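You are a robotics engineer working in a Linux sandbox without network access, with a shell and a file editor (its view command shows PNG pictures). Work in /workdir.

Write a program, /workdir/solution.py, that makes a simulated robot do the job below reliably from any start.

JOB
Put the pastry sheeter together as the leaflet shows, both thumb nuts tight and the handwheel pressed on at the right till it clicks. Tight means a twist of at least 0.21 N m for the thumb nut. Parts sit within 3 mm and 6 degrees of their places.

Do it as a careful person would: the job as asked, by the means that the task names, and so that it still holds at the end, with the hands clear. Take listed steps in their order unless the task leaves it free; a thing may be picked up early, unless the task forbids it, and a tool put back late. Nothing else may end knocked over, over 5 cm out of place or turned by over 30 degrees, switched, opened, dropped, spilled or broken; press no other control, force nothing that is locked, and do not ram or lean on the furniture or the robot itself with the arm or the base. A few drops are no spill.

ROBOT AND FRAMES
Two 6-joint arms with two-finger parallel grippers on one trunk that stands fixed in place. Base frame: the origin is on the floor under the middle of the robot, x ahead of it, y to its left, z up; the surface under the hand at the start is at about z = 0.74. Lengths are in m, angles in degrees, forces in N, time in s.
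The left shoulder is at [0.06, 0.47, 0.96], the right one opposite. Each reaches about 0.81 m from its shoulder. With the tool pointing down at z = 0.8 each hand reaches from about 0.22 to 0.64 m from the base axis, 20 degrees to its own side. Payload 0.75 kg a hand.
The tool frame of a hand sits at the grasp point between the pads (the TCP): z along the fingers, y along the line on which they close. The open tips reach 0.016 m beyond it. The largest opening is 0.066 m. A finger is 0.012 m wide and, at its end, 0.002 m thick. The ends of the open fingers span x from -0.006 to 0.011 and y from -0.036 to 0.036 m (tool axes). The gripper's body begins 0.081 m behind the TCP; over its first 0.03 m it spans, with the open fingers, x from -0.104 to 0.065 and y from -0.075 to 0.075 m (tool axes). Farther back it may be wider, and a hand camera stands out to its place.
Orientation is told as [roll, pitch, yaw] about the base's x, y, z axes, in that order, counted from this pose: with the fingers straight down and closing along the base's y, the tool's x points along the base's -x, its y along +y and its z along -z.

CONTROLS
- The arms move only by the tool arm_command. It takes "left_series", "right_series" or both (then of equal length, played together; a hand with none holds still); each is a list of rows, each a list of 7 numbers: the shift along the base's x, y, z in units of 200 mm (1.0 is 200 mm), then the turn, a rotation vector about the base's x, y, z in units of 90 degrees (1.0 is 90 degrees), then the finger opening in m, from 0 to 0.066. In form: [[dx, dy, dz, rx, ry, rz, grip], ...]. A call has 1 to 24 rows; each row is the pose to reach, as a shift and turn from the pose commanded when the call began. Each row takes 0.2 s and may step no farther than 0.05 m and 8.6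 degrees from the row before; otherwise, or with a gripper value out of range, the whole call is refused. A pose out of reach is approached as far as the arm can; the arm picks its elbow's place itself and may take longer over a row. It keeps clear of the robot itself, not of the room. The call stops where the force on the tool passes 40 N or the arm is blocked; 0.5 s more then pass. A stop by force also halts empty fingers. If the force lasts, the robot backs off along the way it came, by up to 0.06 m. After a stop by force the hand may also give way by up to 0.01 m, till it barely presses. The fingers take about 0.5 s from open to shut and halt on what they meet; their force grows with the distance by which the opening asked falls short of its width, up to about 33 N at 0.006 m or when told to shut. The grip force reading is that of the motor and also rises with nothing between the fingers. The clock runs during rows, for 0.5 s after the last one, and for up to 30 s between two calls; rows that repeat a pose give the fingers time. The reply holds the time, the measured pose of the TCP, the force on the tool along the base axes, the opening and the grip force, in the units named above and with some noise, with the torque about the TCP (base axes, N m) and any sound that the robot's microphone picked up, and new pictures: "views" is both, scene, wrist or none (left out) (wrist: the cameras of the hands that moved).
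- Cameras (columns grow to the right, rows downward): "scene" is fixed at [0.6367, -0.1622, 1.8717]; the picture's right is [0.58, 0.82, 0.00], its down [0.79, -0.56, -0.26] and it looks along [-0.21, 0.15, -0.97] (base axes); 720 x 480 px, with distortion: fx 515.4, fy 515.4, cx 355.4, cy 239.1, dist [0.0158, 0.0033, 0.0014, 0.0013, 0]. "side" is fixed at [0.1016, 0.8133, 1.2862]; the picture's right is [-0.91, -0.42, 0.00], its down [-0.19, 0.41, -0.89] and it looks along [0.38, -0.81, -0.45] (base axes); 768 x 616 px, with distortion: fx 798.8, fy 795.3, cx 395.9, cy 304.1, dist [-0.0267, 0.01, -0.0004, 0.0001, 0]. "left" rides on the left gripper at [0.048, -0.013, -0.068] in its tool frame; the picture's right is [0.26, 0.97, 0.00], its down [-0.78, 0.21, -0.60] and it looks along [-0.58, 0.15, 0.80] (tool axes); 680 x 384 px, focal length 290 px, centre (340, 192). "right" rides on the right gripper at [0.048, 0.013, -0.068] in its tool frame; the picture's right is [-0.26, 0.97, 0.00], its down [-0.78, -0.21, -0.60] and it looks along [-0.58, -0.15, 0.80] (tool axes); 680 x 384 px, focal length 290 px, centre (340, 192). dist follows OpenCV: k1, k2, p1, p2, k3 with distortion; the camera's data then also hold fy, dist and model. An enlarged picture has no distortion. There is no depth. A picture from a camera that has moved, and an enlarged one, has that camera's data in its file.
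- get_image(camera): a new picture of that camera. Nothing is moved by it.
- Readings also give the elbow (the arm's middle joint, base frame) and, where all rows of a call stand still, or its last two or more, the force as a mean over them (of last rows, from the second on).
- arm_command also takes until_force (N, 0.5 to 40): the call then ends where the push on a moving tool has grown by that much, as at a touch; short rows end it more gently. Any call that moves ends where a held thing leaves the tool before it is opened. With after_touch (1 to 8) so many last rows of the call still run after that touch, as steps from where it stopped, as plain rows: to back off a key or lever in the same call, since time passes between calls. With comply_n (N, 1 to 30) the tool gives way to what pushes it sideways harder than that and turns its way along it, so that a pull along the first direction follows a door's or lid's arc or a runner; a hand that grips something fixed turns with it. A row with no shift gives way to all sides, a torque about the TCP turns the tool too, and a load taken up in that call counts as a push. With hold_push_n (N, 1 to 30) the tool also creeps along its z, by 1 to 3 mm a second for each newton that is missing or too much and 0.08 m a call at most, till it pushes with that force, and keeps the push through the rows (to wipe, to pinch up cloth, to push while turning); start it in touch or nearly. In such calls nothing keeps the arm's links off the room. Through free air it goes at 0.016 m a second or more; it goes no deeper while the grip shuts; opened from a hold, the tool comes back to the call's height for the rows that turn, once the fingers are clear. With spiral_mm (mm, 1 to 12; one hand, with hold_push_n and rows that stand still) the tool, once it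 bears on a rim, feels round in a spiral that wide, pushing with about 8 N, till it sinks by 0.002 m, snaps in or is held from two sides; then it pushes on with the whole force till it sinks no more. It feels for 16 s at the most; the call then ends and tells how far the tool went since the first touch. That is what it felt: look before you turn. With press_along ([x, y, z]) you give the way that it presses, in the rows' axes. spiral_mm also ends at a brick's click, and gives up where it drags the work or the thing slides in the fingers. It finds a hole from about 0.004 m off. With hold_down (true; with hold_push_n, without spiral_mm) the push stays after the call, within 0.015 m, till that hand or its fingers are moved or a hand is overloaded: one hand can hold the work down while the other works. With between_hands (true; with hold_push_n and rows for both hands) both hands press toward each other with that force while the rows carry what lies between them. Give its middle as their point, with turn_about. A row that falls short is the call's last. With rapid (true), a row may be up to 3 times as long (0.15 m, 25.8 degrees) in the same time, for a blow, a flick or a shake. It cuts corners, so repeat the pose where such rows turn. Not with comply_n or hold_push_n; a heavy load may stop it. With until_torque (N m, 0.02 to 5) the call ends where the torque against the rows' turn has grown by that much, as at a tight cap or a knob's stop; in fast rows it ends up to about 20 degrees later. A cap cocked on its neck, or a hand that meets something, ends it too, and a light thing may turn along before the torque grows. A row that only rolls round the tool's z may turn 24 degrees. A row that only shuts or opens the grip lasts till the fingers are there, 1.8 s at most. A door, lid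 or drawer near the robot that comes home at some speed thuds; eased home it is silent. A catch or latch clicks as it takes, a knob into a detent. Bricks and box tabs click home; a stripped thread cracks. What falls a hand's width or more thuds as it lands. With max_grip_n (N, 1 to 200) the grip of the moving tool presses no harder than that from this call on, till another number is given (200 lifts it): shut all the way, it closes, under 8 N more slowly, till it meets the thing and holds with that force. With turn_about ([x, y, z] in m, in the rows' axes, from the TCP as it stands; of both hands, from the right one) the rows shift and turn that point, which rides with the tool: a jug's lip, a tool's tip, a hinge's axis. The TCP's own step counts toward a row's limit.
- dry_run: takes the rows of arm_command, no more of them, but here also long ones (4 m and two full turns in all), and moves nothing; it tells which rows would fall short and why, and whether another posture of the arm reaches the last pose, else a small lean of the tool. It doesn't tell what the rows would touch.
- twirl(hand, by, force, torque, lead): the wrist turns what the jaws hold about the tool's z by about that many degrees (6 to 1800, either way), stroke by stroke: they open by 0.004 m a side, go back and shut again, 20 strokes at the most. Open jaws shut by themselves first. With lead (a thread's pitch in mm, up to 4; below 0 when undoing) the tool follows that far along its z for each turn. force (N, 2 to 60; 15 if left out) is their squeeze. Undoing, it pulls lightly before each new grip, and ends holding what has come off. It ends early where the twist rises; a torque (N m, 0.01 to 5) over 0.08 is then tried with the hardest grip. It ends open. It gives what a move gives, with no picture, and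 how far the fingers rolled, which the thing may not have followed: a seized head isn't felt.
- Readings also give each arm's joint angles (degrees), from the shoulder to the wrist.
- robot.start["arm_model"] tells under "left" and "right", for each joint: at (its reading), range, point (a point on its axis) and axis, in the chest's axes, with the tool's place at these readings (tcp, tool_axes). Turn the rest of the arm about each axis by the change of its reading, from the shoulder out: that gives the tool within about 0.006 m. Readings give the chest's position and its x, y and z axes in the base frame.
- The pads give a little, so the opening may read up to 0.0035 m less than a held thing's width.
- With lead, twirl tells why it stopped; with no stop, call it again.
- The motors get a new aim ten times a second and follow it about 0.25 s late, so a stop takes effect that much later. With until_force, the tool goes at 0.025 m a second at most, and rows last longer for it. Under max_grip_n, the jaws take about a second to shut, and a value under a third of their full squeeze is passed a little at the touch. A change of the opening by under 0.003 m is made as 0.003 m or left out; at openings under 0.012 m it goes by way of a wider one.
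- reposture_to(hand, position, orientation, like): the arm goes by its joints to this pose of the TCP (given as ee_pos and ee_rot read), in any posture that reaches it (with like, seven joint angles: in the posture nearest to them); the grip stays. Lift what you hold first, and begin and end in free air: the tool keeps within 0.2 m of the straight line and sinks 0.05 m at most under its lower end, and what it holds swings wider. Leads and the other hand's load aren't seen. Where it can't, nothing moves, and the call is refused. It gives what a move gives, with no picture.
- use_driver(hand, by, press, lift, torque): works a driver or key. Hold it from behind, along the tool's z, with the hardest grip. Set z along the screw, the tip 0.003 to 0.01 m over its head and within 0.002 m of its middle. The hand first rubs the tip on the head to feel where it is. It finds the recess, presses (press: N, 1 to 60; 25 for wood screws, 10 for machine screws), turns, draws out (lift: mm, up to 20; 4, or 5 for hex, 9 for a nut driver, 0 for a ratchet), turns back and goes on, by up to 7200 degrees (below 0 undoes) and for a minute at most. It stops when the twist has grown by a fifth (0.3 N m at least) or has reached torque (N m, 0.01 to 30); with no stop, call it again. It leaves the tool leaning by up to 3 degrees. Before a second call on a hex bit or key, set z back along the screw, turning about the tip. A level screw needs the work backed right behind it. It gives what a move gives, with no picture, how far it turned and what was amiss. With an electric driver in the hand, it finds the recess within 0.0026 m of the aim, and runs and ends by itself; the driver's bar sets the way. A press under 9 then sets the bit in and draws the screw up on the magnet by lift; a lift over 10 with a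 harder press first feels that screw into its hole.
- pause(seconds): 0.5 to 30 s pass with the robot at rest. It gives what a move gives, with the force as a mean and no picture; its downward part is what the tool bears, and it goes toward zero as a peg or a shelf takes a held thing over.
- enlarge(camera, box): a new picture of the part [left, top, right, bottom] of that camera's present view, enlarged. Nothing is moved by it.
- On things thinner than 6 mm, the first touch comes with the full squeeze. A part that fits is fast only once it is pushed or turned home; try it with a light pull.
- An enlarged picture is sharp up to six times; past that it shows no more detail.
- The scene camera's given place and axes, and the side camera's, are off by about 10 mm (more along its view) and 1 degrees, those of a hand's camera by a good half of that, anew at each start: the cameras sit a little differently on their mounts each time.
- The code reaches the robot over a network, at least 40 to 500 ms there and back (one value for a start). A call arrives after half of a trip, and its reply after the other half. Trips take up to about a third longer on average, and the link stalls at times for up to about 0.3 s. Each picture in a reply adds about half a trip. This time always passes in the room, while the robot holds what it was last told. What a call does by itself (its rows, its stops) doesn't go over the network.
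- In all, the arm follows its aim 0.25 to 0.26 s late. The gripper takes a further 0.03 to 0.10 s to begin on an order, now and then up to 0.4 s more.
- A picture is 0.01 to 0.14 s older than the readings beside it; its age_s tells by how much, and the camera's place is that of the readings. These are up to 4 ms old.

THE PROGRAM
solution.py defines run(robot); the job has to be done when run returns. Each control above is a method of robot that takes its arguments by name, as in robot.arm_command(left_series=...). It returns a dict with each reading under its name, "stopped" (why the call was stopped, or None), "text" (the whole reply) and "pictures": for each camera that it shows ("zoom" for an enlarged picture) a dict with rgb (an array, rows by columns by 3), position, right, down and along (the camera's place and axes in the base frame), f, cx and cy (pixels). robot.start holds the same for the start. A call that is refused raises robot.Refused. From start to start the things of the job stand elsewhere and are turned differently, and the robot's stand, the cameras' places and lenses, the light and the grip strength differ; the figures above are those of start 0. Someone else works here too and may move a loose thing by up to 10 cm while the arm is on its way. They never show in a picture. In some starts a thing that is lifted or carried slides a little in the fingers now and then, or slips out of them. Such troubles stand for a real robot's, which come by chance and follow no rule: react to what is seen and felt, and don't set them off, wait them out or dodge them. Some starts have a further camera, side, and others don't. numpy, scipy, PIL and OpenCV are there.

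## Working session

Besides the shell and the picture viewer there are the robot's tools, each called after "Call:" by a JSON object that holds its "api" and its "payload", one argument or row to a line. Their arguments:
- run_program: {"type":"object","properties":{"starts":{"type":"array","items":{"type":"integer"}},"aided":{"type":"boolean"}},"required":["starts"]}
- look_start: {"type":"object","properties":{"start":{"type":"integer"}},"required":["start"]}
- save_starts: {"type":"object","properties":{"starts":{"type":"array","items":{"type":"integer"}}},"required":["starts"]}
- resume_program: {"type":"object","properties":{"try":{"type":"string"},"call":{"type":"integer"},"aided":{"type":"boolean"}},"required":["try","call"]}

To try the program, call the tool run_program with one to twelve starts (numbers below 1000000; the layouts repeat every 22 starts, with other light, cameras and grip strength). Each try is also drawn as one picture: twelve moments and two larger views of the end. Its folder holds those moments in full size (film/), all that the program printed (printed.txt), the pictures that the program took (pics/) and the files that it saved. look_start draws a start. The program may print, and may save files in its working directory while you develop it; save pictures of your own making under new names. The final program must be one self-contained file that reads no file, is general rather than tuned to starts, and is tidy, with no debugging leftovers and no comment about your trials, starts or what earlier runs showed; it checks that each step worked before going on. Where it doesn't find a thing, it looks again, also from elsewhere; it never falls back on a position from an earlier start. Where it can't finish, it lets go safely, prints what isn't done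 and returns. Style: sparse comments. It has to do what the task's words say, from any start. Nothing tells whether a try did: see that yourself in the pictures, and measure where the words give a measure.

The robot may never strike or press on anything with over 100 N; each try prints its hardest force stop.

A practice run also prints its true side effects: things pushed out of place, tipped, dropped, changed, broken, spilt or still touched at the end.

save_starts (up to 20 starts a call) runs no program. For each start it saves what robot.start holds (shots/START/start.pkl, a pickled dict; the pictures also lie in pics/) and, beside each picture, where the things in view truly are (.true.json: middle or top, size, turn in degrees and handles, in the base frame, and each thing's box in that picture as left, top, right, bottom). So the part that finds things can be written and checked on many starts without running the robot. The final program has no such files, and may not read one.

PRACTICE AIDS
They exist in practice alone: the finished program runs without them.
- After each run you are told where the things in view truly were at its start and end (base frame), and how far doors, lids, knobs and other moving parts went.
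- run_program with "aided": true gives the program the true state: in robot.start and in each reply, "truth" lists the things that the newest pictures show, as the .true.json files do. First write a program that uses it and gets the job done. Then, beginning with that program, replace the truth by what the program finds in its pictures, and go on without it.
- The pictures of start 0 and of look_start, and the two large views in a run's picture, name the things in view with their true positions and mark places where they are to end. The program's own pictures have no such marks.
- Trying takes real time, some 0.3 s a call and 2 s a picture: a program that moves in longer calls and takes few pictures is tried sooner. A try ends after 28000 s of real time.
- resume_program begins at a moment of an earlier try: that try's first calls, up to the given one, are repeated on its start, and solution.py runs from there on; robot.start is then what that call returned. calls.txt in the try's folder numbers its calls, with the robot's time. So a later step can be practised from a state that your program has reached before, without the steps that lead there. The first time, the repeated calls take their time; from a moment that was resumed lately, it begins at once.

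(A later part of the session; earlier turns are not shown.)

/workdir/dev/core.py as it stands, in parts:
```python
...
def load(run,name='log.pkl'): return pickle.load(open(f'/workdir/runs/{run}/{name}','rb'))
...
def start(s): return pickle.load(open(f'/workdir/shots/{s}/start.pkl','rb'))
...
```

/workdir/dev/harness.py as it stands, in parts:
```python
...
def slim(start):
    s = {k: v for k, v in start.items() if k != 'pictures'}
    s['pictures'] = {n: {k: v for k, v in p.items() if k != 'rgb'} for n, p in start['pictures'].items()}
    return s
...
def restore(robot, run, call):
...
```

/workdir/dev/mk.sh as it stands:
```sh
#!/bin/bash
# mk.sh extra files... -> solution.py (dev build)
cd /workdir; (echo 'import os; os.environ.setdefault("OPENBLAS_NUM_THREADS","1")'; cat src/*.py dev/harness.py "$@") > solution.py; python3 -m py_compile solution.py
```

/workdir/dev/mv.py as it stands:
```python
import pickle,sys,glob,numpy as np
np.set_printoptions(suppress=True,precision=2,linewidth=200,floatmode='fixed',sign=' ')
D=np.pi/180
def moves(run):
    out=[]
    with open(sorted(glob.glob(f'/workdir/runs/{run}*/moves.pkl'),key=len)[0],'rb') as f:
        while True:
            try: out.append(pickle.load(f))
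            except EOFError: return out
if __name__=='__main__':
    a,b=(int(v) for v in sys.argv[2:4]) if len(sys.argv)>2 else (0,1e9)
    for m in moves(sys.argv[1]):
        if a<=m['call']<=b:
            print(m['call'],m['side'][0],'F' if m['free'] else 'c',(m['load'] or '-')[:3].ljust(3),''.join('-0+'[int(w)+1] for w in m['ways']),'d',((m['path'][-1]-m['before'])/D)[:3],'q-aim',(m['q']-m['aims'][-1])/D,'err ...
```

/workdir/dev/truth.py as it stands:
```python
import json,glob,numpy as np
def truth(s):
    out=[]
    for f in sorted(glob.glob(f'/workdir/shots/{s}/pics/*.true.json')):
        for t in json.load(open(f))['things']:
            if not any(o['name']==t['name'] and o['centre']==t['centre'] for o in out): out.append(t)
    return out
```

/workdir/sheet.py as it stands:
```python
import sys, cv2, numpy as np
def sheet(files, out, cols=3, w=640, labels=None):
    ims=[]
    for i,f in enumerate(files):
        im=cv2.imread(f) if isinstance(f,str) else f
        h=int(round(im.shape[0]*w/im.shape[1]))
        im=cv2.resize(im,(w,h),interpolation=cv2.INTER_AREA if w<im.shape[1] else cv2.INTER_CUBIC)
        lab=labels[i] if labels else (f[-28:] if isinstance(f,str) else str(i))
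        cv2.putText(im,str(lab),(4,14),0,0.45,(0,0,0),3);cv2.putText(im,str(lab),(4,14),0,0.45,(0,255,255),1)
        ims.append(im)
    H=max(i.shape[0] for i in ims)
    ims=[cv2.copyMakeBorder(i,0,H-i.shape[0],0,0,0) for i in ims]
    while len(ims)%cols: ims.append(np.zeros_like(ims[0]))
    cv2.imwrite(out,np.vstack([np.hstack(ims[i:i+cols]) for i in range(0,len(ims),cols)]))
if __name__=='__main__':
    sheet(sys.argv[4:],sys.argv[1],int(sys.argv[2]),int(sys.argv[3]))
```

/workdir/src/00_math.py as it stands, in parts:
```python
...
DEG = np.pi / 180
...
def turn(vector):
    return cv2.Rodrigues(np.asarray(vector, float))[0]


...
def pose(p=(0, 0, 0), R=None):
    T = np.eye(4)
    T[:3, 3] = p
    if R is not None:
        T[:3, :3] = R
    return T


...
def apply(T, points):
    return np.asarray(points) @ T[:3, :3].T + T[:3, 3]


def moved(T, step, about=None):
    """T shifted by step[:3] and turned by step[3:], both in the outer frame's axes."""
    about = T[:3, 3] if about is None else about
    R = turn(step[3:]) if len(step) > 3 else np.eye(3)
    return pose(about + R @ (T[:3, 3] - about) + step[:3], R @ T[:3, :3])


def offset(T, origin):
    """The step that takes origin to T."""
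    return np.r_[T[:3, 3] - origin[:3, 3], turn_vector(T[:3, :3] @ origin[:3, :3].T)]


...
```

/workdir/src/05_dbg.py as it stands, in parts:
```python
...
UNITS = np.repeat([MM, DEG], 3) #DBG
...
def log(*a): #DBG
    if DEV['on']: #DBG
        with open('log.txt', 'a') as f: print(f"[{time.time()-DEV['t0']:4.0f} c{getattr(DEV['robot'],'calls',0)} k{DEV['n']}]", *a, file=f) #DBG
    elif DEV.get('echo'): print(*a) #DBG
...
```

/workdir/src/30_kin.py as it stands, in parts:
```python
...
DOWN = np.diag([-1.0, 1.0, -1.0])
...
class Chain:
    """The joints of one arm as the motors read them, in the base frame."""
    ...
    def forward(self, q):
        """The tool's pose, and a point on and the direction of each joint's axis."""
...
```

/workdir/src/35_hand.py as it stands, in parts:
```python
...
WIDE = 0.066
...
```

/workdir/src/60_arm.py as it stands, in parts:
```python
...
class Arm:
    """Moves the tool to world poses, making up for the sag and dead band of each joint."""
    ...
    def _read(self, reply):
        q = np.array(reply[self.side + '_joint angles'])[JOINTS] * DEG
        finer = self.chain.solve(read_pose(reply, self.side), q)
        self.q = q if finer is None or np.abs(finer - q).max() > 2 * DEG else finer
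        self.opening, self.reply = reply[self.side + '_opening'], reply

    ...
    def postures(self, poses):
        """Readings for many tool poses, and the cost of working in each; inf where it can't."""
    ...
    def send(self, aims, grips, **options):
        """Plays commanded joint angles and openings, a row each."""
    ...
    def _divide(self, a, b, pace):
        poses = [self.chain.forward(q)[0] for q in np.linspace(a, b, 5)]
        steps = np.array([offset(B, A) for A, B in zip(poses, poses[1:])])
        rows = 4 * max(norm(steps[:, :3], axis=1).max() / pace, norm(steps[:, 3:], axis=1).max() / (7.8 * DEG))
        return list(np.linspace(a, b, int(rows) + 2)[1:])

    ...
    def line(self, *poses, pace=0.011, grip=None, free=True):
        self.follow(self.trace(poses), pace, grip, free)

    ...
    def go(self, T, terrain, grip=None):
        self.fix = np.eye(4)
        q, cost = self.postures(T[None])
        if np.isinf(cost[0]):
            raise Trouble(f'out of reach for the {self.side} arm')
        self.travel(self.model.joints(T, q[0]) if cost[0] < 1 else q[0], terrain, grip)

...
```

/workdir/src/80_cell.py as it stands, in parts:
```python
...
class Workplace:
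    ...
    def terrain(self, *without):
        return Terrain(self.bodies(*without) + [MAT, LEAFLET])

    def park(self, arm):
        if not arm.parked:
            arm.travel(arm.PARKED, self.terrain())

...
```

```bash
cd /workdir/runs && grep -v '^ \|^Traceback' 016_start7/log.txt | cut -c1-170; python3 ../dev/mv.py 016_start7
```

```text
[ 169 c89 k0] == left lower bearing
[ 169 c89 k0]  plan left lower bearing: left g66 w21 cost 1.4 via 0 tilt [45, 45] open 34 rel 2 
[ 182 c94 k0]  recheck lower bearing 0.74 0.74 n 474 p=[-145.4  377.1   -1.9] r=[-0.1 -0.2 91. ] by [-0.36  1.96 -1.95]
[ 183 c94 k0]    identify 0.73 rank 1.85 vs 1.88 p=[-145.4  377.    -1.8] r=[-0.1 -0.2 91. ]
[ 185 c96 k1]  at grasp [-0.35 -0.08 -0.66  0.13 -0.11 -0.17]
[ 187 c97 k1]  shut 20.0 of 20.7 force 31.0 [-0.62  0.72 -1.16  0.13 -0.11 -0.17]
[ 192 c100 k1]  feel 0.87 n 830 scale 1 [ 0.06  0.98 -0.25  0.37 -0.3   0.2 ] sd [0.05 0.05 0.09 0.12 0.13 0.08]
[ 192 c100 k2]  plan left lower bearing: left g240 w21 cost 1.8 via 0 tilt [45] open 34 rel 2 
[ 201 c103 k2]  feel 0.86 n 777 scale 0.4 [-0.23 -0.    0.06  0.17 -0.86  0.26] sd [0.06 0.05 0.1  0.13 0.14 0.08]
[ 201 c103 k3]   sight left wrong 0.6 score 0.84 n 699 [-0.68  1.14  1.73  0.04  0.05 -0.01]
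[ 210 c106 k4]   above [-1.85 -1.75 94.64  0.37  0.1  -0.28]
[ 213 c107 k4]   peck  [-0.44  0.48 87.2   0.02  0.07  0.06]
[ 232 c108 k4]   down  0 [-0.8  -0.18  2.19 -0.3   0.6  -0.16]
[ 247 c113 k4]   sight left wrong 0.6 score 0.80 n 1681 [-0.58  1.13  1.38 -0.01  0.07  0.01]
[ 248 c113 k5]  inspect left lower bearing 0.87 n 314 [-0.05 -0.19 -0.67  0.26  0.42  0.85]
[ 248 c113 k6] checkpoint 113
[ 248 c113 k6] == right lower bearing
[ 248 c113 k6]  plan right lower bearing: right g20 w21 cost 1.1 via 0 tilt [31, 30] open 34 rel 2 
[ 267 c119 k6]  recheck lower bearing 0.85 0.85 n 367 p=[-101.7  148.4   -1. ] r=[-0.3  0.4 29.4] by [-1.57  1.15 -0.75]
[ 267 c119 k6]    identify 0.85 rank 2.07 vs 2.07 p=[-101.7  148.3   -0.9] r=[-0.4  0.4 29.4]
[ 274 c123 k7]  at grasp [-1.64 -1.88 -2.05 -0.83  0.18  0.24]
[ 276 c124 k7]  shut 20.3 of 20.7 force 30.6 [ 0.18 -1.06 -1.06 -0.53 -0.34  0.34]
[ 286 c127 k7]  feel 0.87 n 579 scale 1 [ 0.33 -0.36 -0.37  0.57  0.69 -0.41] sd [0.09 0.1  0.13 0.23 0.21 0.09]
[ 286 c127 k8]  plan right lower bearing: right g240 w21 cost 1.3 via 0 tilt [29] open 34 rel 9 
[ 300 c130 k8]  feel 0.86 n 647 scale 0.4 [ 0.04  0.07 -0.06 -0.16  0.05 -0.03] sd [0.1  0.05 0.13 0.12 0.24 0.08]
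[ 300 c130 k9]   sight right wrong 0.6 score 0.80 n 832 [ 0.48 -0.66  1.53  0.01 -0.04 -0.02]
[ 306 c133 k10]   above [-1.24 -1.57 93.84 -0.35  0.5  -0.1 ]
[ 311 c134 k10]   peck  [-1.46  0.74 87.98 -0.    0.1   0.28]
[ 322 c135 k10]   down  0 [-1.43  0.36  9.71  0.42  0.44  0.61]
[ 333 c140 k10]   sight right wrong 0.5 score 0.85 n 1045 [ 0.99 -0.42  1.49 -0.08 -0.02 -0.03]
[ 334 c140 k11]  inspect right lower bearing 0.87 n 409 [-0.39  0.17 -0.16  0.39  0.47  0.56]
[ 334 c140 k12] checkpoint 140
[ 334 c140 k12] == steel roller
[ 335 c140 k12]  plan steel roller: left g6 w37 cost 0.8 via 0 tilt [15, 33] open 50 rel 1 
[ 347 c144 k12]  recheck steel roller 0.64 0.64 n 115 p=[  9.9 287.8  19.2] r=[-0.9  0.  -0.3] by [ 0.46 -1.14 -2.51]
[ 351 c148 k13]  at grasp [-1.73  0.59 -3.09  0.36  0.3   0.14]
[ 351 c148 k13]  shut 50.0 of 37.0 force 0.0 [-1.73  0.59 -3.09  0.36  0.3   0.14]
[ 354 c150 k13] Traceback (most recent call last):
<run_path>.Trouble: the fingers missed the steel roller

[ 354 c150 k13] END cpu 14 rss 173
91 r F -   --++-- d [-81.49 -89.57  72.56] q-aim [-1.08  0.70 -0.91  1.43  0.91 -1.46] err [-1.56  0.06 -0.91] mm [ 5.63 -1.72  7.49]
92 l F -   ++--+- d [ 84.74  71.41 -19.35] q-aim [-0.94 -1.64  0.67  1.45  0.47 -1.03] err [ 0.09 -1.14  0.89] mm [-1.37  2.45  4.68]
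95 l F -   -++--+ d [-0.74  2.30  0.67] q-aim [-0.33 -1.79  0.12  1.15  1.06 -1.48] err [ 0.52 -0.16  0.89] mm [-3.17  2.34 -0.37]
96 l F -   -++--+ d [-1.56  3.75  0.90] q-aim [-0.37 -1.60  0.01  1.27  1.07 -1.40] err [ 0.16  0.13  0.04] mm [-0.35 -0.09 -0.66]
98 l c low 0-+++- d [ 0.00 -6.42  0.74] q-aim [-0.72  0.48 -0.18  1.13  0.49 -1.16] err [-0.05  0.39 -0.16] mm [ 0.41  0.37 -1.33]
101 l F low 0+0000 d [ 10.40   2.93 -33.32] q-aim [-0.00  0.06 -1.52  2.19  2.49 -2.49] err [ 0.67  1.70 -1.85] mm [-3.89 -4.55 -7.26]
104 l F low --+--+ d [-0.49 -0.58  2.67] q-aim [ 0.03  1.91 -2.09  2.65  3.10 -2.69] err [ 0.49  0.63 -2.08] mm [-2.15 -4.08  3.64]
105 l F low --+--+ d [-0.49 -0.63  2.08] q-aim [-0.01  1.73 -1.72  2.73  2.40 -3.09] err [ 0.46  0.46 -0.29] mm [-3.46 -3.95 -3.04]
106 l F low --+-++ d [-0.45 -0.46  0.30] q-aim [ 0.22  2.14 -1.81  2.68  1.80 -3.02] err [ 0.26  0.43 -0.23] mm [-1.79 -1.82 -2.82]
107 l c low -++--+ d [-0.27  0.42  0.72] q-aim [ 0.10 -0.15 -1.52  2.67  2.44 -2.80] err [ 0.01 -0.01  0.14] mm [-0.42  0.46 -0.79]
108 l c low 0+---+ d [-0.03  9.20  1.69] q-aim [-0.28 -0.48 -0.59  3.40  1.94 -3.49] err [-0.15 -0.33  0.20] mm [-0.62 -0.06  0.51]
109 l c low 000000 d [ 0.00  0.00  0.00] q-aim [-0.22  0.90 -1.14  2.68  1.86 -2.66] err [-0.08  0.01  0.09] mm [ 0.01  0.20 -0.91]
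111 l c -   +-+++- d [ 1.96 -5.97  1.97] q-aim [-0.14  2.13 -1.58  3.32  1.60 -3.45] err [ 0.22  0.19  0.09] mm [-3.69 -0.56 -3.99]
115 l F -   --++++ d [-94.60 -77.53  42.88] q-aim [-1.24  0.40 -1.27  1.61  0.76 -2.26] err [-1.33 -1.54  0.39] mm [-4.29  6.85  5.20]
117 r F -   0+0000 d [102.99  87.01 -60.25] q-aim [ 0.12  0.12 -1.05  0.83  2.57 -0.77] err [ 1.16  0.48 -0.68] mm [-10.79   0.87  -3.11]
120 r F -   -+-+-- d [-1.35  2.10 -2.11] q-aim [ 0.39  0.26 -0.69  0.71  2.71 -0.62] err [ 1.30  0.19 -0.82] mm [-12.36   4.00   0.83]
121 r F -   -+---+ d [-1.86  4.26 -1.64] q-aim [ 0.36  0.19 -0.64  1.12  2.98 -1.29] err [ 0.39  0.03 -0.02] mm [-3.67 -4.91 -1.92]
122 r F -   --++-+ d [-0.38 -0.05  0.04] q-aim [ 0.35  1.20 -1.09  0.88  2.92 -0.68] err [ 0.21  0.12  0.10] mm [-3.11 -6.39 -3.92]
123 r F -   ------ d [-0.21 -0.10 -0.12] q-aim [ 0.31  1.19 -0.60  1.41  2.70 -1.06] err [ 0.10  0.11  0.02] mm [-1.64 -1.88 -2.05]
125 r c low 0--++- d [ 0.01 -4.10 -0.25] q-aim [ 0.07  3.22 -0.81  1.02  2.25 -0.85] err [ 0.05  2.13 -0.19] mm [ -3.14  -7.55 -22.90]
128 r F low 0+0000 d [-19.57 -31.25  29.57] q-aim [ 0.11  0.04 -1.17  1.22  2.32 -1.06] err [ 0.09 -0.14 -0.31] mm [-0.60  0.41  2.35]
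131 r F low -++--+ d [-0.04  0.94  1.41] q-aim [ 0.18  0.15 -1.37  1.28  2.86 -1.17] err [-0.06  0.11 -0.26] mm [ 0.55 -1.07  0.26]
132 r F low +-+0-+ d [ 0.06 -0.11  0.26] q-aim [-0.18  1.29 -1.53  1.38  2.76 -1.23] err [ 0.08  0.26 -0.18] mm [-0.75  1.67 -1.70]
133 r F low --+-++ d [-0.08 -0.26  0.18] q-aim [ 0.14  1.27 -1.28  1.53  1.80 -1.35] err [-0.06  0.25  0.16] mm [-1.06 -1.42 -3.52]
134 r c low +++--+ d [ 0.06  0.55  0.56] q-aim [-0.07 -0.01 -1.24  1.56  2.74 -1.42] err [ 0.13 -0.11  0.15] mm [-1.42  0.66  0.01]
135 r c low -++--+ d [-0.15  8.31  3.64] q-aim [-0.03 -0.33 -0.96  2.39  2.16 -2.49] err [-0.20 -0.43  0.42] mm [-1.27  0.04  0.83]
136 r c low 000000 d [ 0.00  0.00  0.00] q-aim [-0.01  0.58 -0.98  0.86  2.05 -1.12] err [ 0.00  0.01  0.14] mm [-0.01 -0.01 -0.50]
138 r c -   +--++- d [ 1.16 -5.98  0.18] q-aim [-0.21  2.12 -0.51  1.90  1.97 -1.82] err [-0.00  1.10  0.35] mm [ -4.83  -3.00 -12.39]
142 r F -   0+0000 d [-82.21 -65.78  30.69] q-aim [-1.31 -0.84 -0.62  1.53  0.59 -1.97] err [-1.30 -0.95  0.50] mm [-0.28 -4.78  3.21]
143 l F -   ++-+-- d [ 56.47  67.16 -28.66] q-aim [-0.75 -0.97  0.53  0.67  2.36 -0.36] err [ 0.81  0.34  0.98] mm [-11.80   1.14  -7.77]
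145 l F -   -+-+-- d [-0.86  1.56 -0.59] q-aim [-0.55 -0.83  0.32  0.70  2.63 -0.73] err [ 0.27  0.14 -0.14] mm [-1.81 -1.10 -0.75]
146 l F -   ++++-- d [ 0.26  4.03  0.23] q-aim [-0.71 -0.67 -0.69  0.46  3.15 -0.68] err [ 0.21  0.22  0.31] mm [-5.81  1.33 -3.34]
147 l F -   ---+-- d [-0.21 -0.23 -0.30] q-aim [-0.40  1.13  0.12  0.85  2.70 -0.93] err [ 0.23  0.35 -0.29] mm [-0.41 -2.20 -1.45]
148 l F -   --+--+ d [-0.23 -0.34  0.29] q-aim [-0.50  1.07 -0.61  1.02  2.52 -1.15] err [ 0.13  0.30  0.15] mm [-1.72  0.59 -3.08]
150 l F -   ----++ d [-0.78 -6.14 -0.78] q-aim [-0.43  1.96 -0.35  1.04  2.50 -0.89] err [ 0.14  0.89 -0.63] mm [-2.07 -0.94 -4.29]
```

```bash
cd /workdir && cat > dev/x_t.py <<'E'
def euler(T): return [float(v) for v in Rotation.from_matrix(T[:3,:3] @ DOWN).as_euler('xyz', degrees=True)]
@harness
def run(robot):
    job = restore(robot, '015_start7', 89)
    def resync(a):
        T = a.chain.forward(a.aim)[0]; q0 = a.q.copy()
        r = robot.reposture_to(hand=a.side, position=[float(v) for v in T[:3,3]], orientation=euler(T))
        a._read(r); log('resync', a.side, 'q', a.q/DEG, 'before', (q0-a.aim)/DEG, 'after', (a.q-a.aim)/DEG, 'cart before', offset(a.chain.forward(q0)[0], T)/UNITS, 'after', offset(a.chain.forward(a.q)[0], T)/UNITS)
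        return r
    L, R = job.arms
    R.line(moved(R.tool, 0.1*Z)); log(R.reply['text'])
    log(resync(R)['text']); resync(L)
    R.sag[:] = 0
    for k in range(2):
        job.park(R); resync(R)
        for tilt, y in ((0,-0.2),(40,0.05)):
            R.go(pose([-0.1,y,0.25], turn(Y*-tilt*DEG)@DOWN), job.terrain()); resync(R)
E
dev/mk.sh dev/x_t.py && echo ok
```

```text
ok
```

Call:
{"api": "resume_program", "payload": {
  "try": "015_start7",
  "call": 89
}}

```text
start 7: the program ran to its end; ended at 252 s after 15 calls; force stops 0; side effects: none; picture: runs/017_start7/film.png
truly, at the start (base frame, m): flour pan middle [0.375, -0.377, 0.763], turned -88.0 degrees; lower bearing middle [0.339, 0.1, 0.768], turned -59.0 degrees; lower bearing middle [0.287, 0.327, 0.768], turned 3.0 degrees; gap block middle [0.373, 0.437, 0.757], turned -149.0 degrees; gap block middle [0.228, 0.211, 0.775], turned -24.0 degrees; top block middle [0.264, 0.079, 0.768], turned -94.0 degrees; top block middle [0.444, 0.089, 0.768], turned 128.0 degrees; steel roller middle [0.445, 0.237, 0.777], turned 2.0 degrees; wooden roller middle [0.525, 0.248, 0.777], turned 2.0 degrees; dough table middle [0.46, -0.366, 0.766], turned 93.0 degrees; dough table middle [0.607, -0.397, 0.765], turned -151.0 degrees; finger guard middle [0.275, -0.05, 0.777], turned -88.0 degrees; bridge plate middle [0.361, 0.242, 0.777], turned -88.0 degrees; thumb nut middle [0.252, -0.339, 0.764], turned 165.0 degrees; thumb nut middle [0.275, -0.414, 0.764], turned 38.0 degrees; handwheel middle [0.303, -0.248, 0.793], turned 2.0 degrees
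truly, at the end (base frame, m): flour pan middle [0.447, -0.043, 0.781], turned 93.0 degrees; lower bearing middle [0.339, 0.1, 0.768], turned -59.0 degrees; lower bearing middle [0.287, 0.327, 0.768], turned 3.0 degrees; gap block middle [0.373, 0.437, 0.757], turned -149.0 degrees; gap block middle [0.228, 0.211, 0.775], turned -24.0 degrees; top block middle [0.264, 0.079, 0.768], turned -94.0 degrees; top block middle [0.444, 0.089, 0.768], turned 128.0 degrees; steel roller middle [0.445, 0.237, 0.777], turned 2.0 degrees; wooden roller middle [0.525, 0.248, 0.777], turned 2.0 degrees; dough table middle [0.46, -0.366, 0.766], turned 93.0 degrees; dough table middle [0.607, -0.397, 0.765], turned -151.0 degrees; finger guard middle [0.275, -0.05, 0.777], turned -88.0 degrees; bridge plate middle [0.361, 0.242, 0.777], turned -88.0 degrees; thumb nut middle [0.252, -0.339, 0.764], turned 165.0 degrees; thumb nut middle [0.275, -0.414, 0.764], turned 38.0 degrees; handwheel middle [0.303, -0.248, 0.793], turned 2.0 degrees
```

```bash
cd /workdir/runs && cut -c1-330 017_start7/log.txt
```

```text
[  12 c90 k0] time: 217.2
left_ee_pos: [0.2637, 0.5891, 1.0534]
left_ee_rot: [-0.8, -26.1, 30.5]
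left_contact_force: [3.1, 2.3, 3.5]
left_moment: [-0.14, 0.16, -0.02]
left_opening: 0.066
left_gripper_force: 0.0
left_joint angles: [-31.3, -41.0, 0.0, 129.6, 1.3, 65.4, -1.3]
left_elbow: [-0.0699, 0.391, 1.2261]
right_ee_pos: [0.4216, -0.0493, 0.9071]
right_ee_rot: [3.4, -5.1, -85.1]
right_contact_force: [1.2, 0.9, -4.1]
right_moment: [0.13, -0.17, 0.03]
right_opening: 0.0155
right_gripper_force: 0.1
right_joint angles: [51.5, 46.8, 0.0, 46.4, -6.0, 88.2, 136.6]
right_elbow: [0.222, -0.2671, 1.122]
right joints allow a turn about the tool's z of: [30.0, -310.0]
chest position: [-0.0001, 0.0001, 0.9603]
chest axes: [[1.0, 0.0, 0.0], [0.0, 1.0, 0.0], [0.0, 0.0, 1.0]]
[  13 c91 k0] resync right q [ 51.44  46.71  46.37  -5.26  87.68 136.63] before [ 0.27  2.48  0.48 -0.96  0.42  0.55] after [ 0.26  2.42  0.43 -0.27 -0.05  0.55] cart before [ -2.48  -4.22 -26.33  -3.19   1.33  -0.29] after [ -3.08  -1.32 -25.73  -2.31   1.51  -0.28]
[  13 c91 k0] time: 218.5
left_ee_pos: [0.2637, 0.5891, 1.0534]
left_ee_rot: [-0.8, -26.1, 30.5]
left_contact_force: [2.4, 2.6, 3.2]
left_moment: [-0.12, 0.21, -0.04]
left_opening: 0.066
left_gripper_force: 0.1
left_joint angles: [-31.3, -41.0, 0.0, 129.6, 1.3, 65.3, -1.3]
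left_elbow: [-0.0699, 0.391, 1.2261]
right_ee_pos: [0.421, -0.0464, 0.9077]
right_ee_rot: [3.3, -4.2, -85.1]
right_contact_force: [6.4, 9.4, 0.7]
right_moment: [-0.14, 0.06, -0.01]
right_opening: 0.0155
right_gripper_force: 0.1
right_joint angles: [51.4, 46.7, 0.0, 46.3, -5.2, 87.7, 136.6]
right_elbow: [0.222, -0.2671, 1.122]
chest position: [-0.0001, 0.0001, 0.9603]
chest axes: [[1.0, 0.0, 0.0], [0.0, 1.0, 0.0], [0.0, 0.0, 1.0]]
[  14 c92 k0] resync left q [-29.94 -40.98 130.69  -0.48  64.44   0.66] before [-1.45  0.29 -1.17  1.99  1.32 -2.41] after [ 0.04  0.21 -0.03 -0.04  0.43 -0.03] cart before [ 0.11 -0.31  4.77 -1.01 -0.12 -0.76] after [-0.79 -0.51 -1.33 -0.26  0.56 -0.07]
[  19 c94 k0] resync right q [-29.52 -39.68 130.61  -0.07  64.42   0.33] before [ 0.58  1.25 -0.14 -0.15  0.32  0.75] after [ 0.64  0.84  0.22 -0.42 -0.03  0.73] cart before [ 2.09  1.01 -4.73  0.85  1.16 -0.09] after [ 1.19  0.81 -4.93  0.42  0.95 -0.02]
[  22 c96 k0] resync right q [37.04  2.47 97.7  -1.25 81.04 36.31] before [-0.32 -0.14  0.94  0.05 -0.26 -0.15] after [-0.17  0.02  0.74  0.05 -0.22  0.  ] cart before [-1.56 -3.53 -3.92 -0.29  0.47 -0.18] after [-1.46 -2.23 -3.92 -0.29  0.47 -0.18]
[  24 c98 k0] resync right q [ 71.82  29.31  67.9  -39.86  72.07  79.58] before [-0.3   0.22  0.79  0.87  0.18 -0.44] after [-0.18  0.47  0.4   0.59  0.24 -0.2 ] cart before [-0.53 -3.92 -8.77 -1.12  1.16 -0.19] after [-0.33 -2.32 -8.17 -0.96  0.87 -0.26]
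[  28 c100 k0] resync right q [-30.03 -40.58 130.23  -0.15  64.8    0.08] before [ 0.6   0.92  0.06 -0.37  0.09  0.74] after [ 0.29  0.84  0.19 -0.2   0.03  0.57] cart before [ 1.54  0.63 -4.28  0.49  0.94 -0.07] after [ 0.84  0.13 -4.78  0.57  0.89 -0.23]
[  32 c102 k0] resync right q [37.42  2.67 97.14 -1.18 80.98 36.07] before [-0.52 -0.04  0.77  0.06 -0.24 -0.56] after [-0.18  0.2   0.53  0.13 -0.15 -0.23] cart before [-0.17 -4.05 -3.75 -0.26  0.45  0.04] after [-0.87 -1.55 -4.05 -0.26  0.55  0.04]
[  35 c104 k0] resync right q [ 71.95  29.31  67.88 -39.91  72.36  79.91] before [-0.23  0.35  0.61  0.75  0.28 -0.11] after [-0.19  0.57  0.26  0.58  0.26 -0.1 ] cart before [-0.58 -3.31 -8.57 -0.96  1.04 -0.42] after [-0.08 -1.9  -8.27 -0.88  0.84 -0.35]
[  35 c104 k0] END cpu 7 rss 171
```

```bash
cd /workdir && cat > dev/x_t.py <<'E'
def euler(T): return [float(v) for v in Rotation.from_matrix(T[:3,:3] @ DOWN).as_euler('xyz', degrees=True)]
@harness
def run(robot):
    rng = np.random.default_rng(int(robot.start['left_ee_pos'][0]*1e4))
    arms = [Arm(robot, s, pose([0,0,-0.755])) for s in ('left','right')]
    data = []
    def resync(a):
        T = a.chain.forward(a.aim)[0]
        a._read(robot.reposture_to(hand=a.side, position=[float(v) for v in T[:3,3]], orientation=euler(T)))
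    def goto(a, aim, pace, tag):
        before, aim0 = a.q.copy(), a.aim.copy()
        aims = a._divide(a.aim, aim, pace); a.send(aims, [WIDE]*len(aims))
        data.append(dict(side=a.side, before=before, aim0=aim0, aim=a.aim.copy(), q=a.q.copy(), tag=tag, rows=len(aims), force=a.reply[a.side+'_contact_force'], moment=a.reply[a.side+'_moment']))
    for a in arms: resync(a); goto(a, a.PARKED, 0.04, 'park')
    for a in arms:
        for k in range(6):
            sgn = 1 if a.side=='left' else -1
            while True:
                T = pose([rng.uniform(0.3,0.58), sgn*rng.uniform(-0.1,0.35), rng.uniform(0.27,0.32)], turn(np.r_[rng.normal(size=2)*0.45,0])@turn(Z*rng.uniform(-3,3))@DOWN)
                q, c = a.postures(T[None])
                if c[0] < 1.5 and abs(q[0][5]) < 2.5: break
            goto(a, q[0], 0.04, 'big')
            way = np.sign(rng.normal(size=6))
            for j in range(10):
                flip = (rng.random(6) < 0.4) | (j in (0, 1))
                new = np.where(flip, -way, way)
                size = (rng.uniform(1, 2.5, 6) if j < 2 or rng.random() < 0.3 else rng.uniform(0.05, 0.5, 6)) * DEG
                goto(a, a.aim + new*size + (new-way)*a.BAND*1.15, 0.011, 'small'); way = new
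        goto(a, a.PARKED, 0.04, 'park')
    pickle.dump((slim(robot.start), data), open('fr.pkl','wb'))
E
dev/mk.sh dev/x_t.py && echo ok
```

```text
ok
```

Call:
{"api": "run_program", "payload": {
  "starts": [0,7,12]
}}

```text
start 0: the program ran to its end; ended at 188 s after 140 calls; force stops 0; side effects: none; picture: runs/018_start0/film.png
truly, at the start (base frame, m): flour pan middle [0.354, -0.331, 0.763], turned -101.0 degrees; lower bearing middle [0.407, 0.236, 0.768], turned -177.0 degrees; lower bearing middle [0.351, 0.204, 0.768], turned -1.0 degrees; gap block middle [0.431, 0.154, 0.775], turned 113.0 degrees; gap block middle [0.521, 0.404, 0.775], turned -32.0 degrees; top block middle [0.498, 0.126, 0.768], turned -110.0 degrees; top block middle [0.426, 0.355, 0.768], turned 93.0 degrees; steel roller middle [0.563, 0.251, 0.777], turned -11.0 degrees; wooden roller middle [0.643, 0.243, 0.777], turned -11.0 degrees; dough table middle [0.439, -0.317, 0.766], turned -101.0 degrees; dough table middle [0.487, -0.439, 0.766], turned -102.0 degrees; finger guard middle [0.331, 0.011, 0.777], turned -101.0 degrees; bridge plate middle [0.482, 0.276, 0.777], turned -101.0 degrees; thumb nut middle [0.282, -0.286, 0.764], turned -101.0 degrees; thumb nut middle [0.354, -0.45, 0.749], turned 172.0 degrees; handwheel middle [0.314, -0.188, 0.793], turned -11.0 degrees
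truly, at the end (base frame, m): flour pan middle [0.354, -0.331, 0.763], turned -101.0 degrees; lower bearing middle [0.407, 0.236, 0.768], turned -177.0 degrees; lower bearing middle [0.351, 0.204, 0.768], turned -1.0 degrees; gap block middle [0.431, 0.154, 0.775], turned 113.0 degrees; gap block middle [0.521, 0.404, 0.775], turned -32.0 degrees; top block middle [0.498, 0.126, 0.768], turned -110.0 degrees; top block middle [0.426, 0.355, 0.768], turned 93.0 degrees; steel roller middle [0.563, 0.251, 0.777], turned -11.0 degrees; wooden roller middle [0.643, 0.243, 0.777], turned -11.0 degrees; dough table middle [0.439, -0.317, 0.766], turned -101.0 degrees; dough table middle [0.487, -0.439, 0.766], turned -102.0 degrees; finger guard middle [0.331, 0.011, 0.777], turned -101.0 degrees; bridge plate middle [0.482, 0.276, 0.777], turned -101.0 degrees; thumb nut middle [0.282, -0.286, 0.764], turned -101.0 degrees; thumb nut middle [0.354, -0.45, 0.749], turned 172.0 degrees; handwheel middle [0.314, -0.188, 0.793], turned -11.0 degrees

start 7: the program ran to its end; ended at 257 s after 139 calls; force stops 0; side effects: none; picture: runs/018_start7/film.png
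truly, at the start (base frame, m): flour pan middle [0.375, -0.377, 0.763], turned -88.0 degrees; lower bearing middle [0.339, 0.1, 0.768], turned -59.0 degrees; lower bearing middle [0.287, 0.327, 0.768], turned 3.0 degrees; gap block middle [0.373, 0.437, 0.757], turned -149.0 degrees; gap block middle [0.228, 0.211, 0.775], turned -24.0 degrees; top block middle [0.264, 0.079, 0.768], turned -94.0 degrees; top block middle [0.444, 0.089, 0.768], turned 128.0 degrees; steel roller middle [0.445, 0.237, 0.777], turned 2.0 degrees; wooden roller middle [0.525, 0.248, 0.777], turned 2.0 degrees; dough table middle [0.46, -0.366, 0.766], turned 93.0 degrees; dough table middle [0.607, -0.397, 0.765], turned -151.0 degrees; finger guard middle [0.275, -0.05, 0.777], turned -88.0 degrees; bridge plate middle [0.361, 0.242, 0.777], turned -88.0 degrees; thumb nut middle [0.252, -0.339, 0.764], turned 165.0 degrees; thumb nut middle [0.275, -0.414, 0.764], turned 38.0 degrees; handwheel middle [0.303, -0.248, 0.793], turned 2.0 degrees
truly, at the end (base frame, m): flour pan middle [0.375, -0.377, 0.763], turned -88.0 degrees; lower bearing middle [0.339, 0.1, 0.768], turned -59.0 degrees; lower bearing middle [0.287, 0.327, 0.768], turned 3.0 degrees; gap block middle [0.373, 0.437, 0.757], turned -149.0 degrees; gap block middle [0.228, 0.211, 0.775], turned -24.0 degrees; top block middle [0.264, 0.079, 0.768], turned -94.0 degrees; top block middle [0.444, 0.089, 0.768], turned 128.0 degrees; steel roller middle [0.445, 0.237, 0.777], turned 2.0 degrees; wooden roller middle [0.525, 0.248, 0.777], turned 2.0 degrees; dough table middle [0.46, -0.366, 0.766], turned 93.0 degrees; dough table middle [0.607, -0.397, 0.765], turned -151.0 degrees; finger guard middle [0.275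, -0.05, 0.777], turned -88.0 degrees; bridge plate middle [0.361, 0.242, 0.777], turned -88.0 degrees; thumb nut middle [0.252, -0.339, 0.764], turned 165.0 degrees; thumb nut middle [0.275, -0.414, 0.764], turned 38.0 degrees; handwheel middle [0.303, -0.248, 0.793], turned 2.0 degrees

start 12: the program ran to its end; ended at 203 s after 139 calls; force stops 0; side effects: none; picture: runs/018_start12/film.png
truly, at the start (base frame, m): flour pan middle [0.435, -0.481, 0.763], turned -81.0 degrees; lower bearing middle [0.315, 0.26, 0.768], turned 67.0 degrees; lower bearing middle [0.244, 0.23, 0.768], turned -118.0 degrees; gap block middle [0.272, 0.156, 0.775], turned 128.0 degrees; gap block middle [0.265, 0.067, 0.775], turned -81.0 degrees; top block middle [0.25, 0.012, 0.768], turned 168.0 degrees; top block middle [0.25, -0.064, 0.768], turned -128.0 degrees; steel roller middle [0.425, 0.137, 0.777], turned 9.0 degrees; wooden roller middle [0.503, 0.158, 0.777], turned 9.0 degrees; dough table middle [0.51, -0.439, 0.766], turned -81.0 degrees; dough table middle [0.666, -0.464, 0.76], turned -102.0 degrees; finger guard middle [0.294, -0.17, 0.777], turned -81.0 degrees; bridge plate middle [0.341, 0.132, 0.777], turned -81.0 degrees; thumb nut middle [0.362, -0.486, 0.764], turned -93.0 degrees; thumb nut middle [0.354, -0.565, 0.764], turned -51.0 degrees; handwheel middle [0.347, -0.362, 0.793], turned 9.0 degrees
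truly, at the end (base frame, m): flour pan middle [0.435, -0.481, 0.763], turned -81.0 degrees; lower bearing middle [0.315, 0.26, 0.768], turned 67.0 degrees; lower bearing middle [0.244, 0.23, 0.768], turned -118.0 degrees; gap block middle [0.272, 0.156, 0.775], turned 128.0 degrees; gap block middle [0.265, 0.067, 0.775], turned -81.0 degrees; top block middle [0.25, 0.012, 0.768], turned 168.0 degrees; top block middle [0.25, -0.064, 0.768], turned -128.0 degrees; steel roller middle [0.425, 0.137, 0.777], turned 9.0 degrees; wooden roller middle [0.503, 0.158, 0.777], turned 9.0 degrees; dough table middle [0.51, -0.439, 0.766], turned -81.0 degrees; dough table middle [0.666, -0.464, 0.76], turned -102.0 degrees; finger guard middle [0.294, -0.17, 0.777], turned -81.0 degrees; bridge plate middle [0.341, 0.132, 0.777], turned -81.0 degrees; thumb nut middle [0.362, -0.486, 0.764], turned -93.0 degrees; thumb nut middle [0.354, -0.565, 0.764], turned -51.0 degrees; handwheel middle [0.347, -0.362, 0.793], turned 9.0 degrees
```

```bash
cd /workdir/dev && export OMP_NUM_THREADS=1 && cat > fr5.py <<'E'
from core import *
import importlib.util
print(importlib.util.find_spec('matplotlib'))
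def torque(ch,q):
    T,P,A=ch.forward(q)
    # point masses: upper arm, forearm, wrist, gripper
    pts=[(P[1]*.35+P[2]*.65,0.79,1),((P[2]+P[4])/2,0.74,2),(apply(T,-0.135*Z),0.9,4)]
    tau=np.zeros(6)
    for p,m,j in pts:
        for i in range(j+1): tau[i]+=A[i]@np.cross(p-P[i],-9.81*m*Z)
    return tau
R={}
for s in (0,7,12):
    st,data=load(f'018_start{s}','fr.pkl')
    for side in('left','right'):
        ch=Chain(st,side); D=[d for d in data if d['side']==side and d['tag']!='park']
        tau=np.array([torque(ch,d['q']) for d in D]); off=np.array([d['q']-d['aim'] for d in D])/DEG
        dq=np.array([d['q']-d['before'] for d in D])/DEG; way=np.sign([d['aim']-d['aim0'] for d in D]); mv=dq*way>0.05
        R[s,side]=tau,off,way,mv,dq,np.array([d['q'] for d in D]),np.array([d['tag']=='big' for d in D])
        for j in range(6):
            m=mv[:,j]; t=tau[m,j]; w=way[m,j]
            A=np.c_[np.ones(m.sum()),-w]; c0=np.linalg.lstsq(A,off[m,j],rcond=None)[0]; r0=(A@c0-off[m,j]).std()
            A=np.c_[np.ones(m.sum()),t,-w,-w*abs(t)]; c=np.linalg.lstsq(A,off[m,j],rcond=None)[0]
            print(s,side[0],j,m.sum(),'tau',np.round([t.min(),t.max()],1),'const',c0,f'{r0:.2f}','lin',c,f'{(A@c-off[m,j]).std():.2f}')
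pickle.dump(R,open('fr5.pkl','wb'))
E
python3 fr5.py
```

```text
None
0 l 0 65 tau [0. 0.] const [0.  0.2] 0.14 lin [0.  0.  0.2 0. ] 0.14
0 l 1 66 tau [4.4 8.2] const [1.17 1.08] 0.32 lin [0.02 0.18 0.64 0.07] 0.18
0 l 2 64 tau [3.5 4. ] const [0.46 0.38] 0.32 lin [-0.1   0.15  1.73 -0.36] 0.31
0 l 3 63 tau [-0.4  0. ] const [-0.16  0.12] 0.15 lin [-0.06  0.51  0.08  0.22] 0.12
0 l 4 64 tau [-0.2  0.3] const [0.01 0.19] 0.24 lin [-0.01  0.37  0.15  0.24] 0.23
0 l 5 62 tau [0. 0.] const [-0.04  0.1 ] 0.21 lin [-0.04  0.    0.1   0.  ] 0.21
0 r 0 60 tau [0. 0.] const [-0.    0.21] 0.11 lin [-0.    0.    0.21  0.  ] 0.11
0 r 1 66 tau [2.4 7.8] const [1.06 0.96] 0.32 lin [0.29 0.14 0.51 0.08] 0.16
0 r 2 62 tau [3.3 4. ] const [0.34 0.51] 0.25 lin [ 0.78 -0.12  0.38  0.04] 0.24
0 r 3 61 tau [-0.4  0.3] const [-0.07  0.17] 0.24 lin [-0.05  0.7   0.09  0.34] 0.16
0 r 4 66 tau [-0.3  0.3] const [0.03 0.27] 0.22 lin [ 0.05  0.58  0.3  -0.32] 0.19
0 r 5 59 tau [0. 0.] const [-0.02  0.24] 0.21 lin [-0.02  0.    0.24  0.  ] 0.21
7 l 0 62 tau [0. 0.] const [-0.01  0.15] 0.11 lin [-0.01  0.    0.15  0.  ] 0.11
7 l 1 65 tau [2.2 9. ] const [1.04 0.87] 0.33 lin [0.35 0.13 0.56 0.07] 0.12
7 l 2 64 tau [3.6 4.1] const [0.36 0.4 ] 0.18 lin [-0.31  0.17 -0.09  0.13] 0.18
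7 l 3 64 tau [-0.6 -0.1] const [-0.12  0.11] 0.25 lin [0.09 1.04 0.04 0.44] 0.19
7 l 4 58 tau [-0.2  0.4] const [0.02 0.26] 0.17 lin [-0.01  0.4   0.27 -0.12] 0.16
7 l 5 62 tau [0. 0.] const [-0.03  0.2 ] 0.26 lin [-0.03  0.    0.2   0.  ] 0.26
7 r 0 63 tau [0. 0.] const [0.02 0.2 ] 0.09 lin [0.02 0.   0.2  0.  ] 0.09
7 r 1 65 tau [4.4 8.9] const [1.22 1.09] 0.30 lin [0.08 0.18 0.5  0.09] 0.12
7 r 2 61 tau [3.3 4.1] const [0.33 0.36] 0.20 lin [-0.09  0.12  1.28 -0.25] 0.18
7 r 3 65 tau [-0.5  0.2] const [-0.15  0.13] 0.25 lin [0.03 0.93 0.   0.45] 0.15
7 r 4 60 tau [-0.3  0.4] const [-0.04  0.22] 0.20 lin [-0.05  0.28  0.18  0.16] 0.19
7 r 5 58 tau [0. 0.] const [0.01 0.18] 0.16 lin [0.01 0.   0.18 0.  ] 0.16
12 l 0 65 tau [0. 0.] const [-0.04  0.19] 0.10 lin [-0.04  0.    0.19  0.  ] 0.10
12 l 1 64 tau [4.4 8.3] const [1.14 1.01] 0.25 lin [0.08 0.17 0.49 0.08] 0.14
12 l 2 62 tau [3.2 4.1] const [0.42 0.4 ] 0.20 lin [0.31 0.03 0.28 0.03] 0.20
12 l 3 62 tau [0.  0.4] const [0.18 0.19] 0.16 lin [ 0.07  0.59  0.2  -0.04] 0.14
12 l 4 63 tau [-0.3  0.4] const [0.02 0.21] 0.22 lin [-0.01  0.45  0.24 -0.2 ] 0.20
12 l 5 64 tau [0. 0.] const [-0.06  0.2 ] 0.17 lin [-0.06  0.    0.2   0.  ] 0.17
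12 r 0 66 tau [0. 0.] const [-0.01  0.17] 0.10 lin [-0.01  0.    0.17  0.  ] 0.10
12 r 1 64 tau [4.6 8.3] const [1.28 1.06] 0.29 lin [-0.09  0.2   0.37  0.1 ] 0.17
12 r 2 62 tau [3.3 4. ] const [0.37 0.4 ] 0.25 lin [-1.18  0.41 -0.13  0.14] 0.24
12 r 3 63 tau [-0.4  0.4] const [0.04 0.16] 0.24 lin [ 0.    0.72  0.16 -0.02] 0.13
12 r 4 61 tau [-0.2  0.3] const [0.01 0.17] 0.18 lin [-0.01  0.19  0.09  0.6 ] 0.17
12 r 5 61 tau [0. 0.] const [-0.01  0.25] 0.18 lin [-0.01  0.    0.25  0.  ] 0.18
```

```bash
cd /workdir/dev && export OMP_NUM_THREADS=1 && cat > fr6.py <<'E'
import pickle,numpy as np
np.set_printoptions(suppress=True,precision=2,linewidth=170)
R=pickle.load(open('fr5.pkl','rb'))
for j in range(6):
    rows=[]
    for k,(tau,off,way,mv,dq,q,big) in R.items():
        t=tau[:,j]; w=way[:,j]; m=mv[:,j]
        A=np.c_[np.ones(len(t)),t*(j in(1,3,4)),-w,-w*abs(t)*(j==1)]; c=np.linalg.lstsq(A[m],off[m,j],rcond=None)[0]; r=off[:,j]-A@c
        for i in range(1,len(t)):
            if m[i] and m[i-1] and not big[i]: rows.append((r[i],r[i-1],w[i],w[i-1],abs(dq[i,j]),big[i-1]))
    r,p,w,pw,size,pb=np.array(rows).T
    out=f'{j}: '
    for name,m in (('same small',(w==pw)&(size<0.6)),('same large',(w==pw)&(size>=0.6)),('rev small',(w!=pw)&(size<0.6)),('rev large',(w!=pw)&(size>=0.6))):
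        out+=f'| {name} n{m.sum()} sd {r[m].std():.2f} ahead {(r*w)[m].mean():+.2f} corr {np.corrcoef(r[m],p[m])[0,1]:+.2f} diff {(r-p)[m].std():.2f} '
    print(out)
tau,off,way,mv,dq,q,big=R[0,'left']
for i in range(33): print(int(big[i]),way[i,2],f'{dq[i,2]:7.2f} {off[i,2]:6.2f} {np.degrees(q[i,2]):7.2f} |',way[i,0],f'{dq[i,0]:7.2f} {off[i,0]:6.2f} {np.degrees(q[i,0]):7.2f} |',way[i,4],f'{dq[i,4]:7.2f} {off[i,4]:6.2f}')
E
python3 fr6.py
```

```text
0: | same small n103 sd 0.10 ahead +0.00 corr +0.22 diff 0.12 | same large n63 sd 0.12 ahead +0.00 corr +0.35 diff 0.14 | rev small n75 sd 0.08 ahead +0.01 corr +0.34 diff 0.09 | rev large n92 sd 0.10 ahead +0.00 corr +0.15 diff 0.15 
1: | same small n102 sd 0.13 ahead +0.03 corr +0.36 diff 0.14 | same large n85 sd 0.16 ahead +0.02 corr +0.13 diff 0.22 | rev small n25 sd 0.15 ahead -0.08 corr +0.20 diff 0.17 | rev large n137 sd 0.15 ahead -0.00 corr +0.16 diff 0.20 
2: | same small n89 sd 0.17 ahead +0.05 corr +0.59 diff 0.16 | same large n76 sd 0.23 ahead +0.01 corr -0.01 diff 0.36 | rev small n47 sd 0.18 ahead -0.02 corr +0.46 diff 0.18 | rev large n109 sd 0.28 ahead +0.00 corr +0.16 diff 0.36 
3: | same small n102 sd 0.12 ahead +0.04 corr +0.30 diff 0.15 | same large n65 sd 0.18 ahead +0.02 corr +0.04 diff 0.24 | rev small n56 sd 0.13 ahead -0.04 corr +0.20 diff 0.17 | rev large n104 sd 0.15 ahead -0.01 corr +0.15 diff 0.20 
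4: | same small n80 sd 0.15 ahead +0.03 corr +0.53 diff 0.15 | same large n70 sd 0.22 ahead +0.09 corr -0.16 diff 0.31 | rev small n47 sd 0.17 ahead -0.03 corr +0.35 diff 0.19 | rev large n121 sd 0.19 ahead -0.03 corr -0.05 diff 0.30 
5: | same small n91 sd 0.14 ahead +0.03 corr +0.36 diff 0.17 | same large n84 sd 0.22 ahead +0.04 corr +0.02 diff 0.31 | rev small n45 sd 0.14 ahead -0.02 corr +0.18 diff 0.21 | rev large n87 sd 0.21 ahead -0.01 corr +0.30 diff 0.25 
1 -1.0  -50.89   0.81   79.36 | 1.0   54.53  -0.72   24.53 | 1.0   38.30  -0.22
0 1.0    1.60  -0.15   80.96 | 1.0    2.70  -0.33   27.23 | 1.0    3.00  -0.09
0 -1.0   -2.22   1.12   78.74 | -1.0   -1.39   0.28   25.84 | -1.0   -2.37   0.22
0 -1.0   -0.53   0.85   78.21 | -1.0   -0.48   0.10   25.36 | -1.0   -0.24   0.45
0 1.0    0.56   0.01   78.77 | -1.0   -0.21   0.02   25.15 | 1.0    0.25  -0.22
0 1.0    0.35   0.14   79.12 | 1.0    0.55  -0.17   25.70 | -1.0   -0.30   0.31
0 -1.0   -1.66   0.60   77.46 | 1.0    1.03  -0.27   26.73 | 1.0    1.43  -0.08
0 1.0    0.22  -0.26   77.68 | 1.0    0.33  -0.12   27.06 | 1.0    0.31  -0.11
0 1.0    0.04  -0.36   77.72 | 1.0    0.05  -0.17   27.11 | 1.0    0.82   0.22
0 1.0    0.84   0.07   78.55 | 1.0    0.03  -0.37   27.15 | -1.0   -0.95   0.01
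0 1.0    0.62   0.39   79.17 | 1.0    0.24  -0.18   27.39 | -1.0   -0.53  -0.09
1 -1.0  -25.84   1.06   53.33 | 1.0   29.97   0.07   57.35 | -1.0  -34.19   0.74
0 1.0    2.30   1.15   55.64 | 1.0    1.70  -0.23   59.06 | 1.0    1.27  -0.66
0 -1.0   -2.68   1.01   52.96 | -1.0   -2.29   0.07   56.77 | -1.0   -1.94   0.31
0 1.0    0.71  -0.38   53.68 | 1.0    2.51  -0.15   59.28 | -1.0   -1.61   0.65
0 -1.0   -1.20  -0.09   52.48 | -1.0   -0.38   0.22   58.90 | -1.0   -0.22   0.70
0 1.0    1.11  -0.05   53.59 | 1.0    0.55  -0.09   59.44 | -1.0   -0.40   0.40
0 -1.0   -0.40   0.76   53.19 | -1.0   -0.56   0.21   58.89 | 1.0    0.47  -0.05
0 1.0    2.60   0.11   55.80 | 1.0    1.73  -0.06   60.61 | -1.0   -1.77   0.27
0 1.0    0.29   0.24   56.09 | 1.0    0.13  -0.10   60.75 | 1.0    0.66   0.18
0 -1.0   -0.54   0.85   55.54 | -1.0   -0.41   0.14   60.34 | 1.0    0.28   0.04
0 -1.0   -2.05   0.52   53.49 | 1.0    0.94  -0.32   61.28 | 1.0    0.96  -0.03
1 1.0   35.79  -0.85   89.29 | -1.0  -34.82   0.47   26.45 | 1.0   14.10   0.18
0 1.0    3.41  -0.11   92.70 | -1.0   -2.59   0.51   23.86 | -1.0   -2.60   0.26
0 -1.0   -1.69   1.51   91.01 | 1.0    2.19  -0.10   26.05 | 1.0    1.54  -0.77
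0 1.0    1.00   0.22   92.00 | -1.0   -1.34   0.35   24.71 | 1.0    2.35  -0.35
0 -1.0   -0.57   1.05   91.43 | 1.0    0.36  -0.11   25.06 | -1.0   -0.54  -0.15
0 1.0    0.31   0.20   91.74 | 1.0    0.28  -0.10   25.35 | 1.0    0.61  -0.51
0 1.0    0.31   0.23   92.05 | -1.0   -0.50   0.12   24.85 | -1.0   -0.46   0.16
0 -1.0   -1.35   1.25   90.69 | -1.0   -2.11  -0.01   22.74 | 1.0    2.20  -0.57
0 1.0    0.18   0.09   90.88 | -1.0   -0.10   0.08   22.64 | -1.0   -0.35   0.06
0 1.0    0.52   0.18   91.40 | -1.0   -0.22   0.19   22.42 | -1.0   -0.33   0.06
0 1.0    0.24   0.07   91.64 | -1.0   -0.55   0.08   21.88 | -1.0   -0.38   0.15
```

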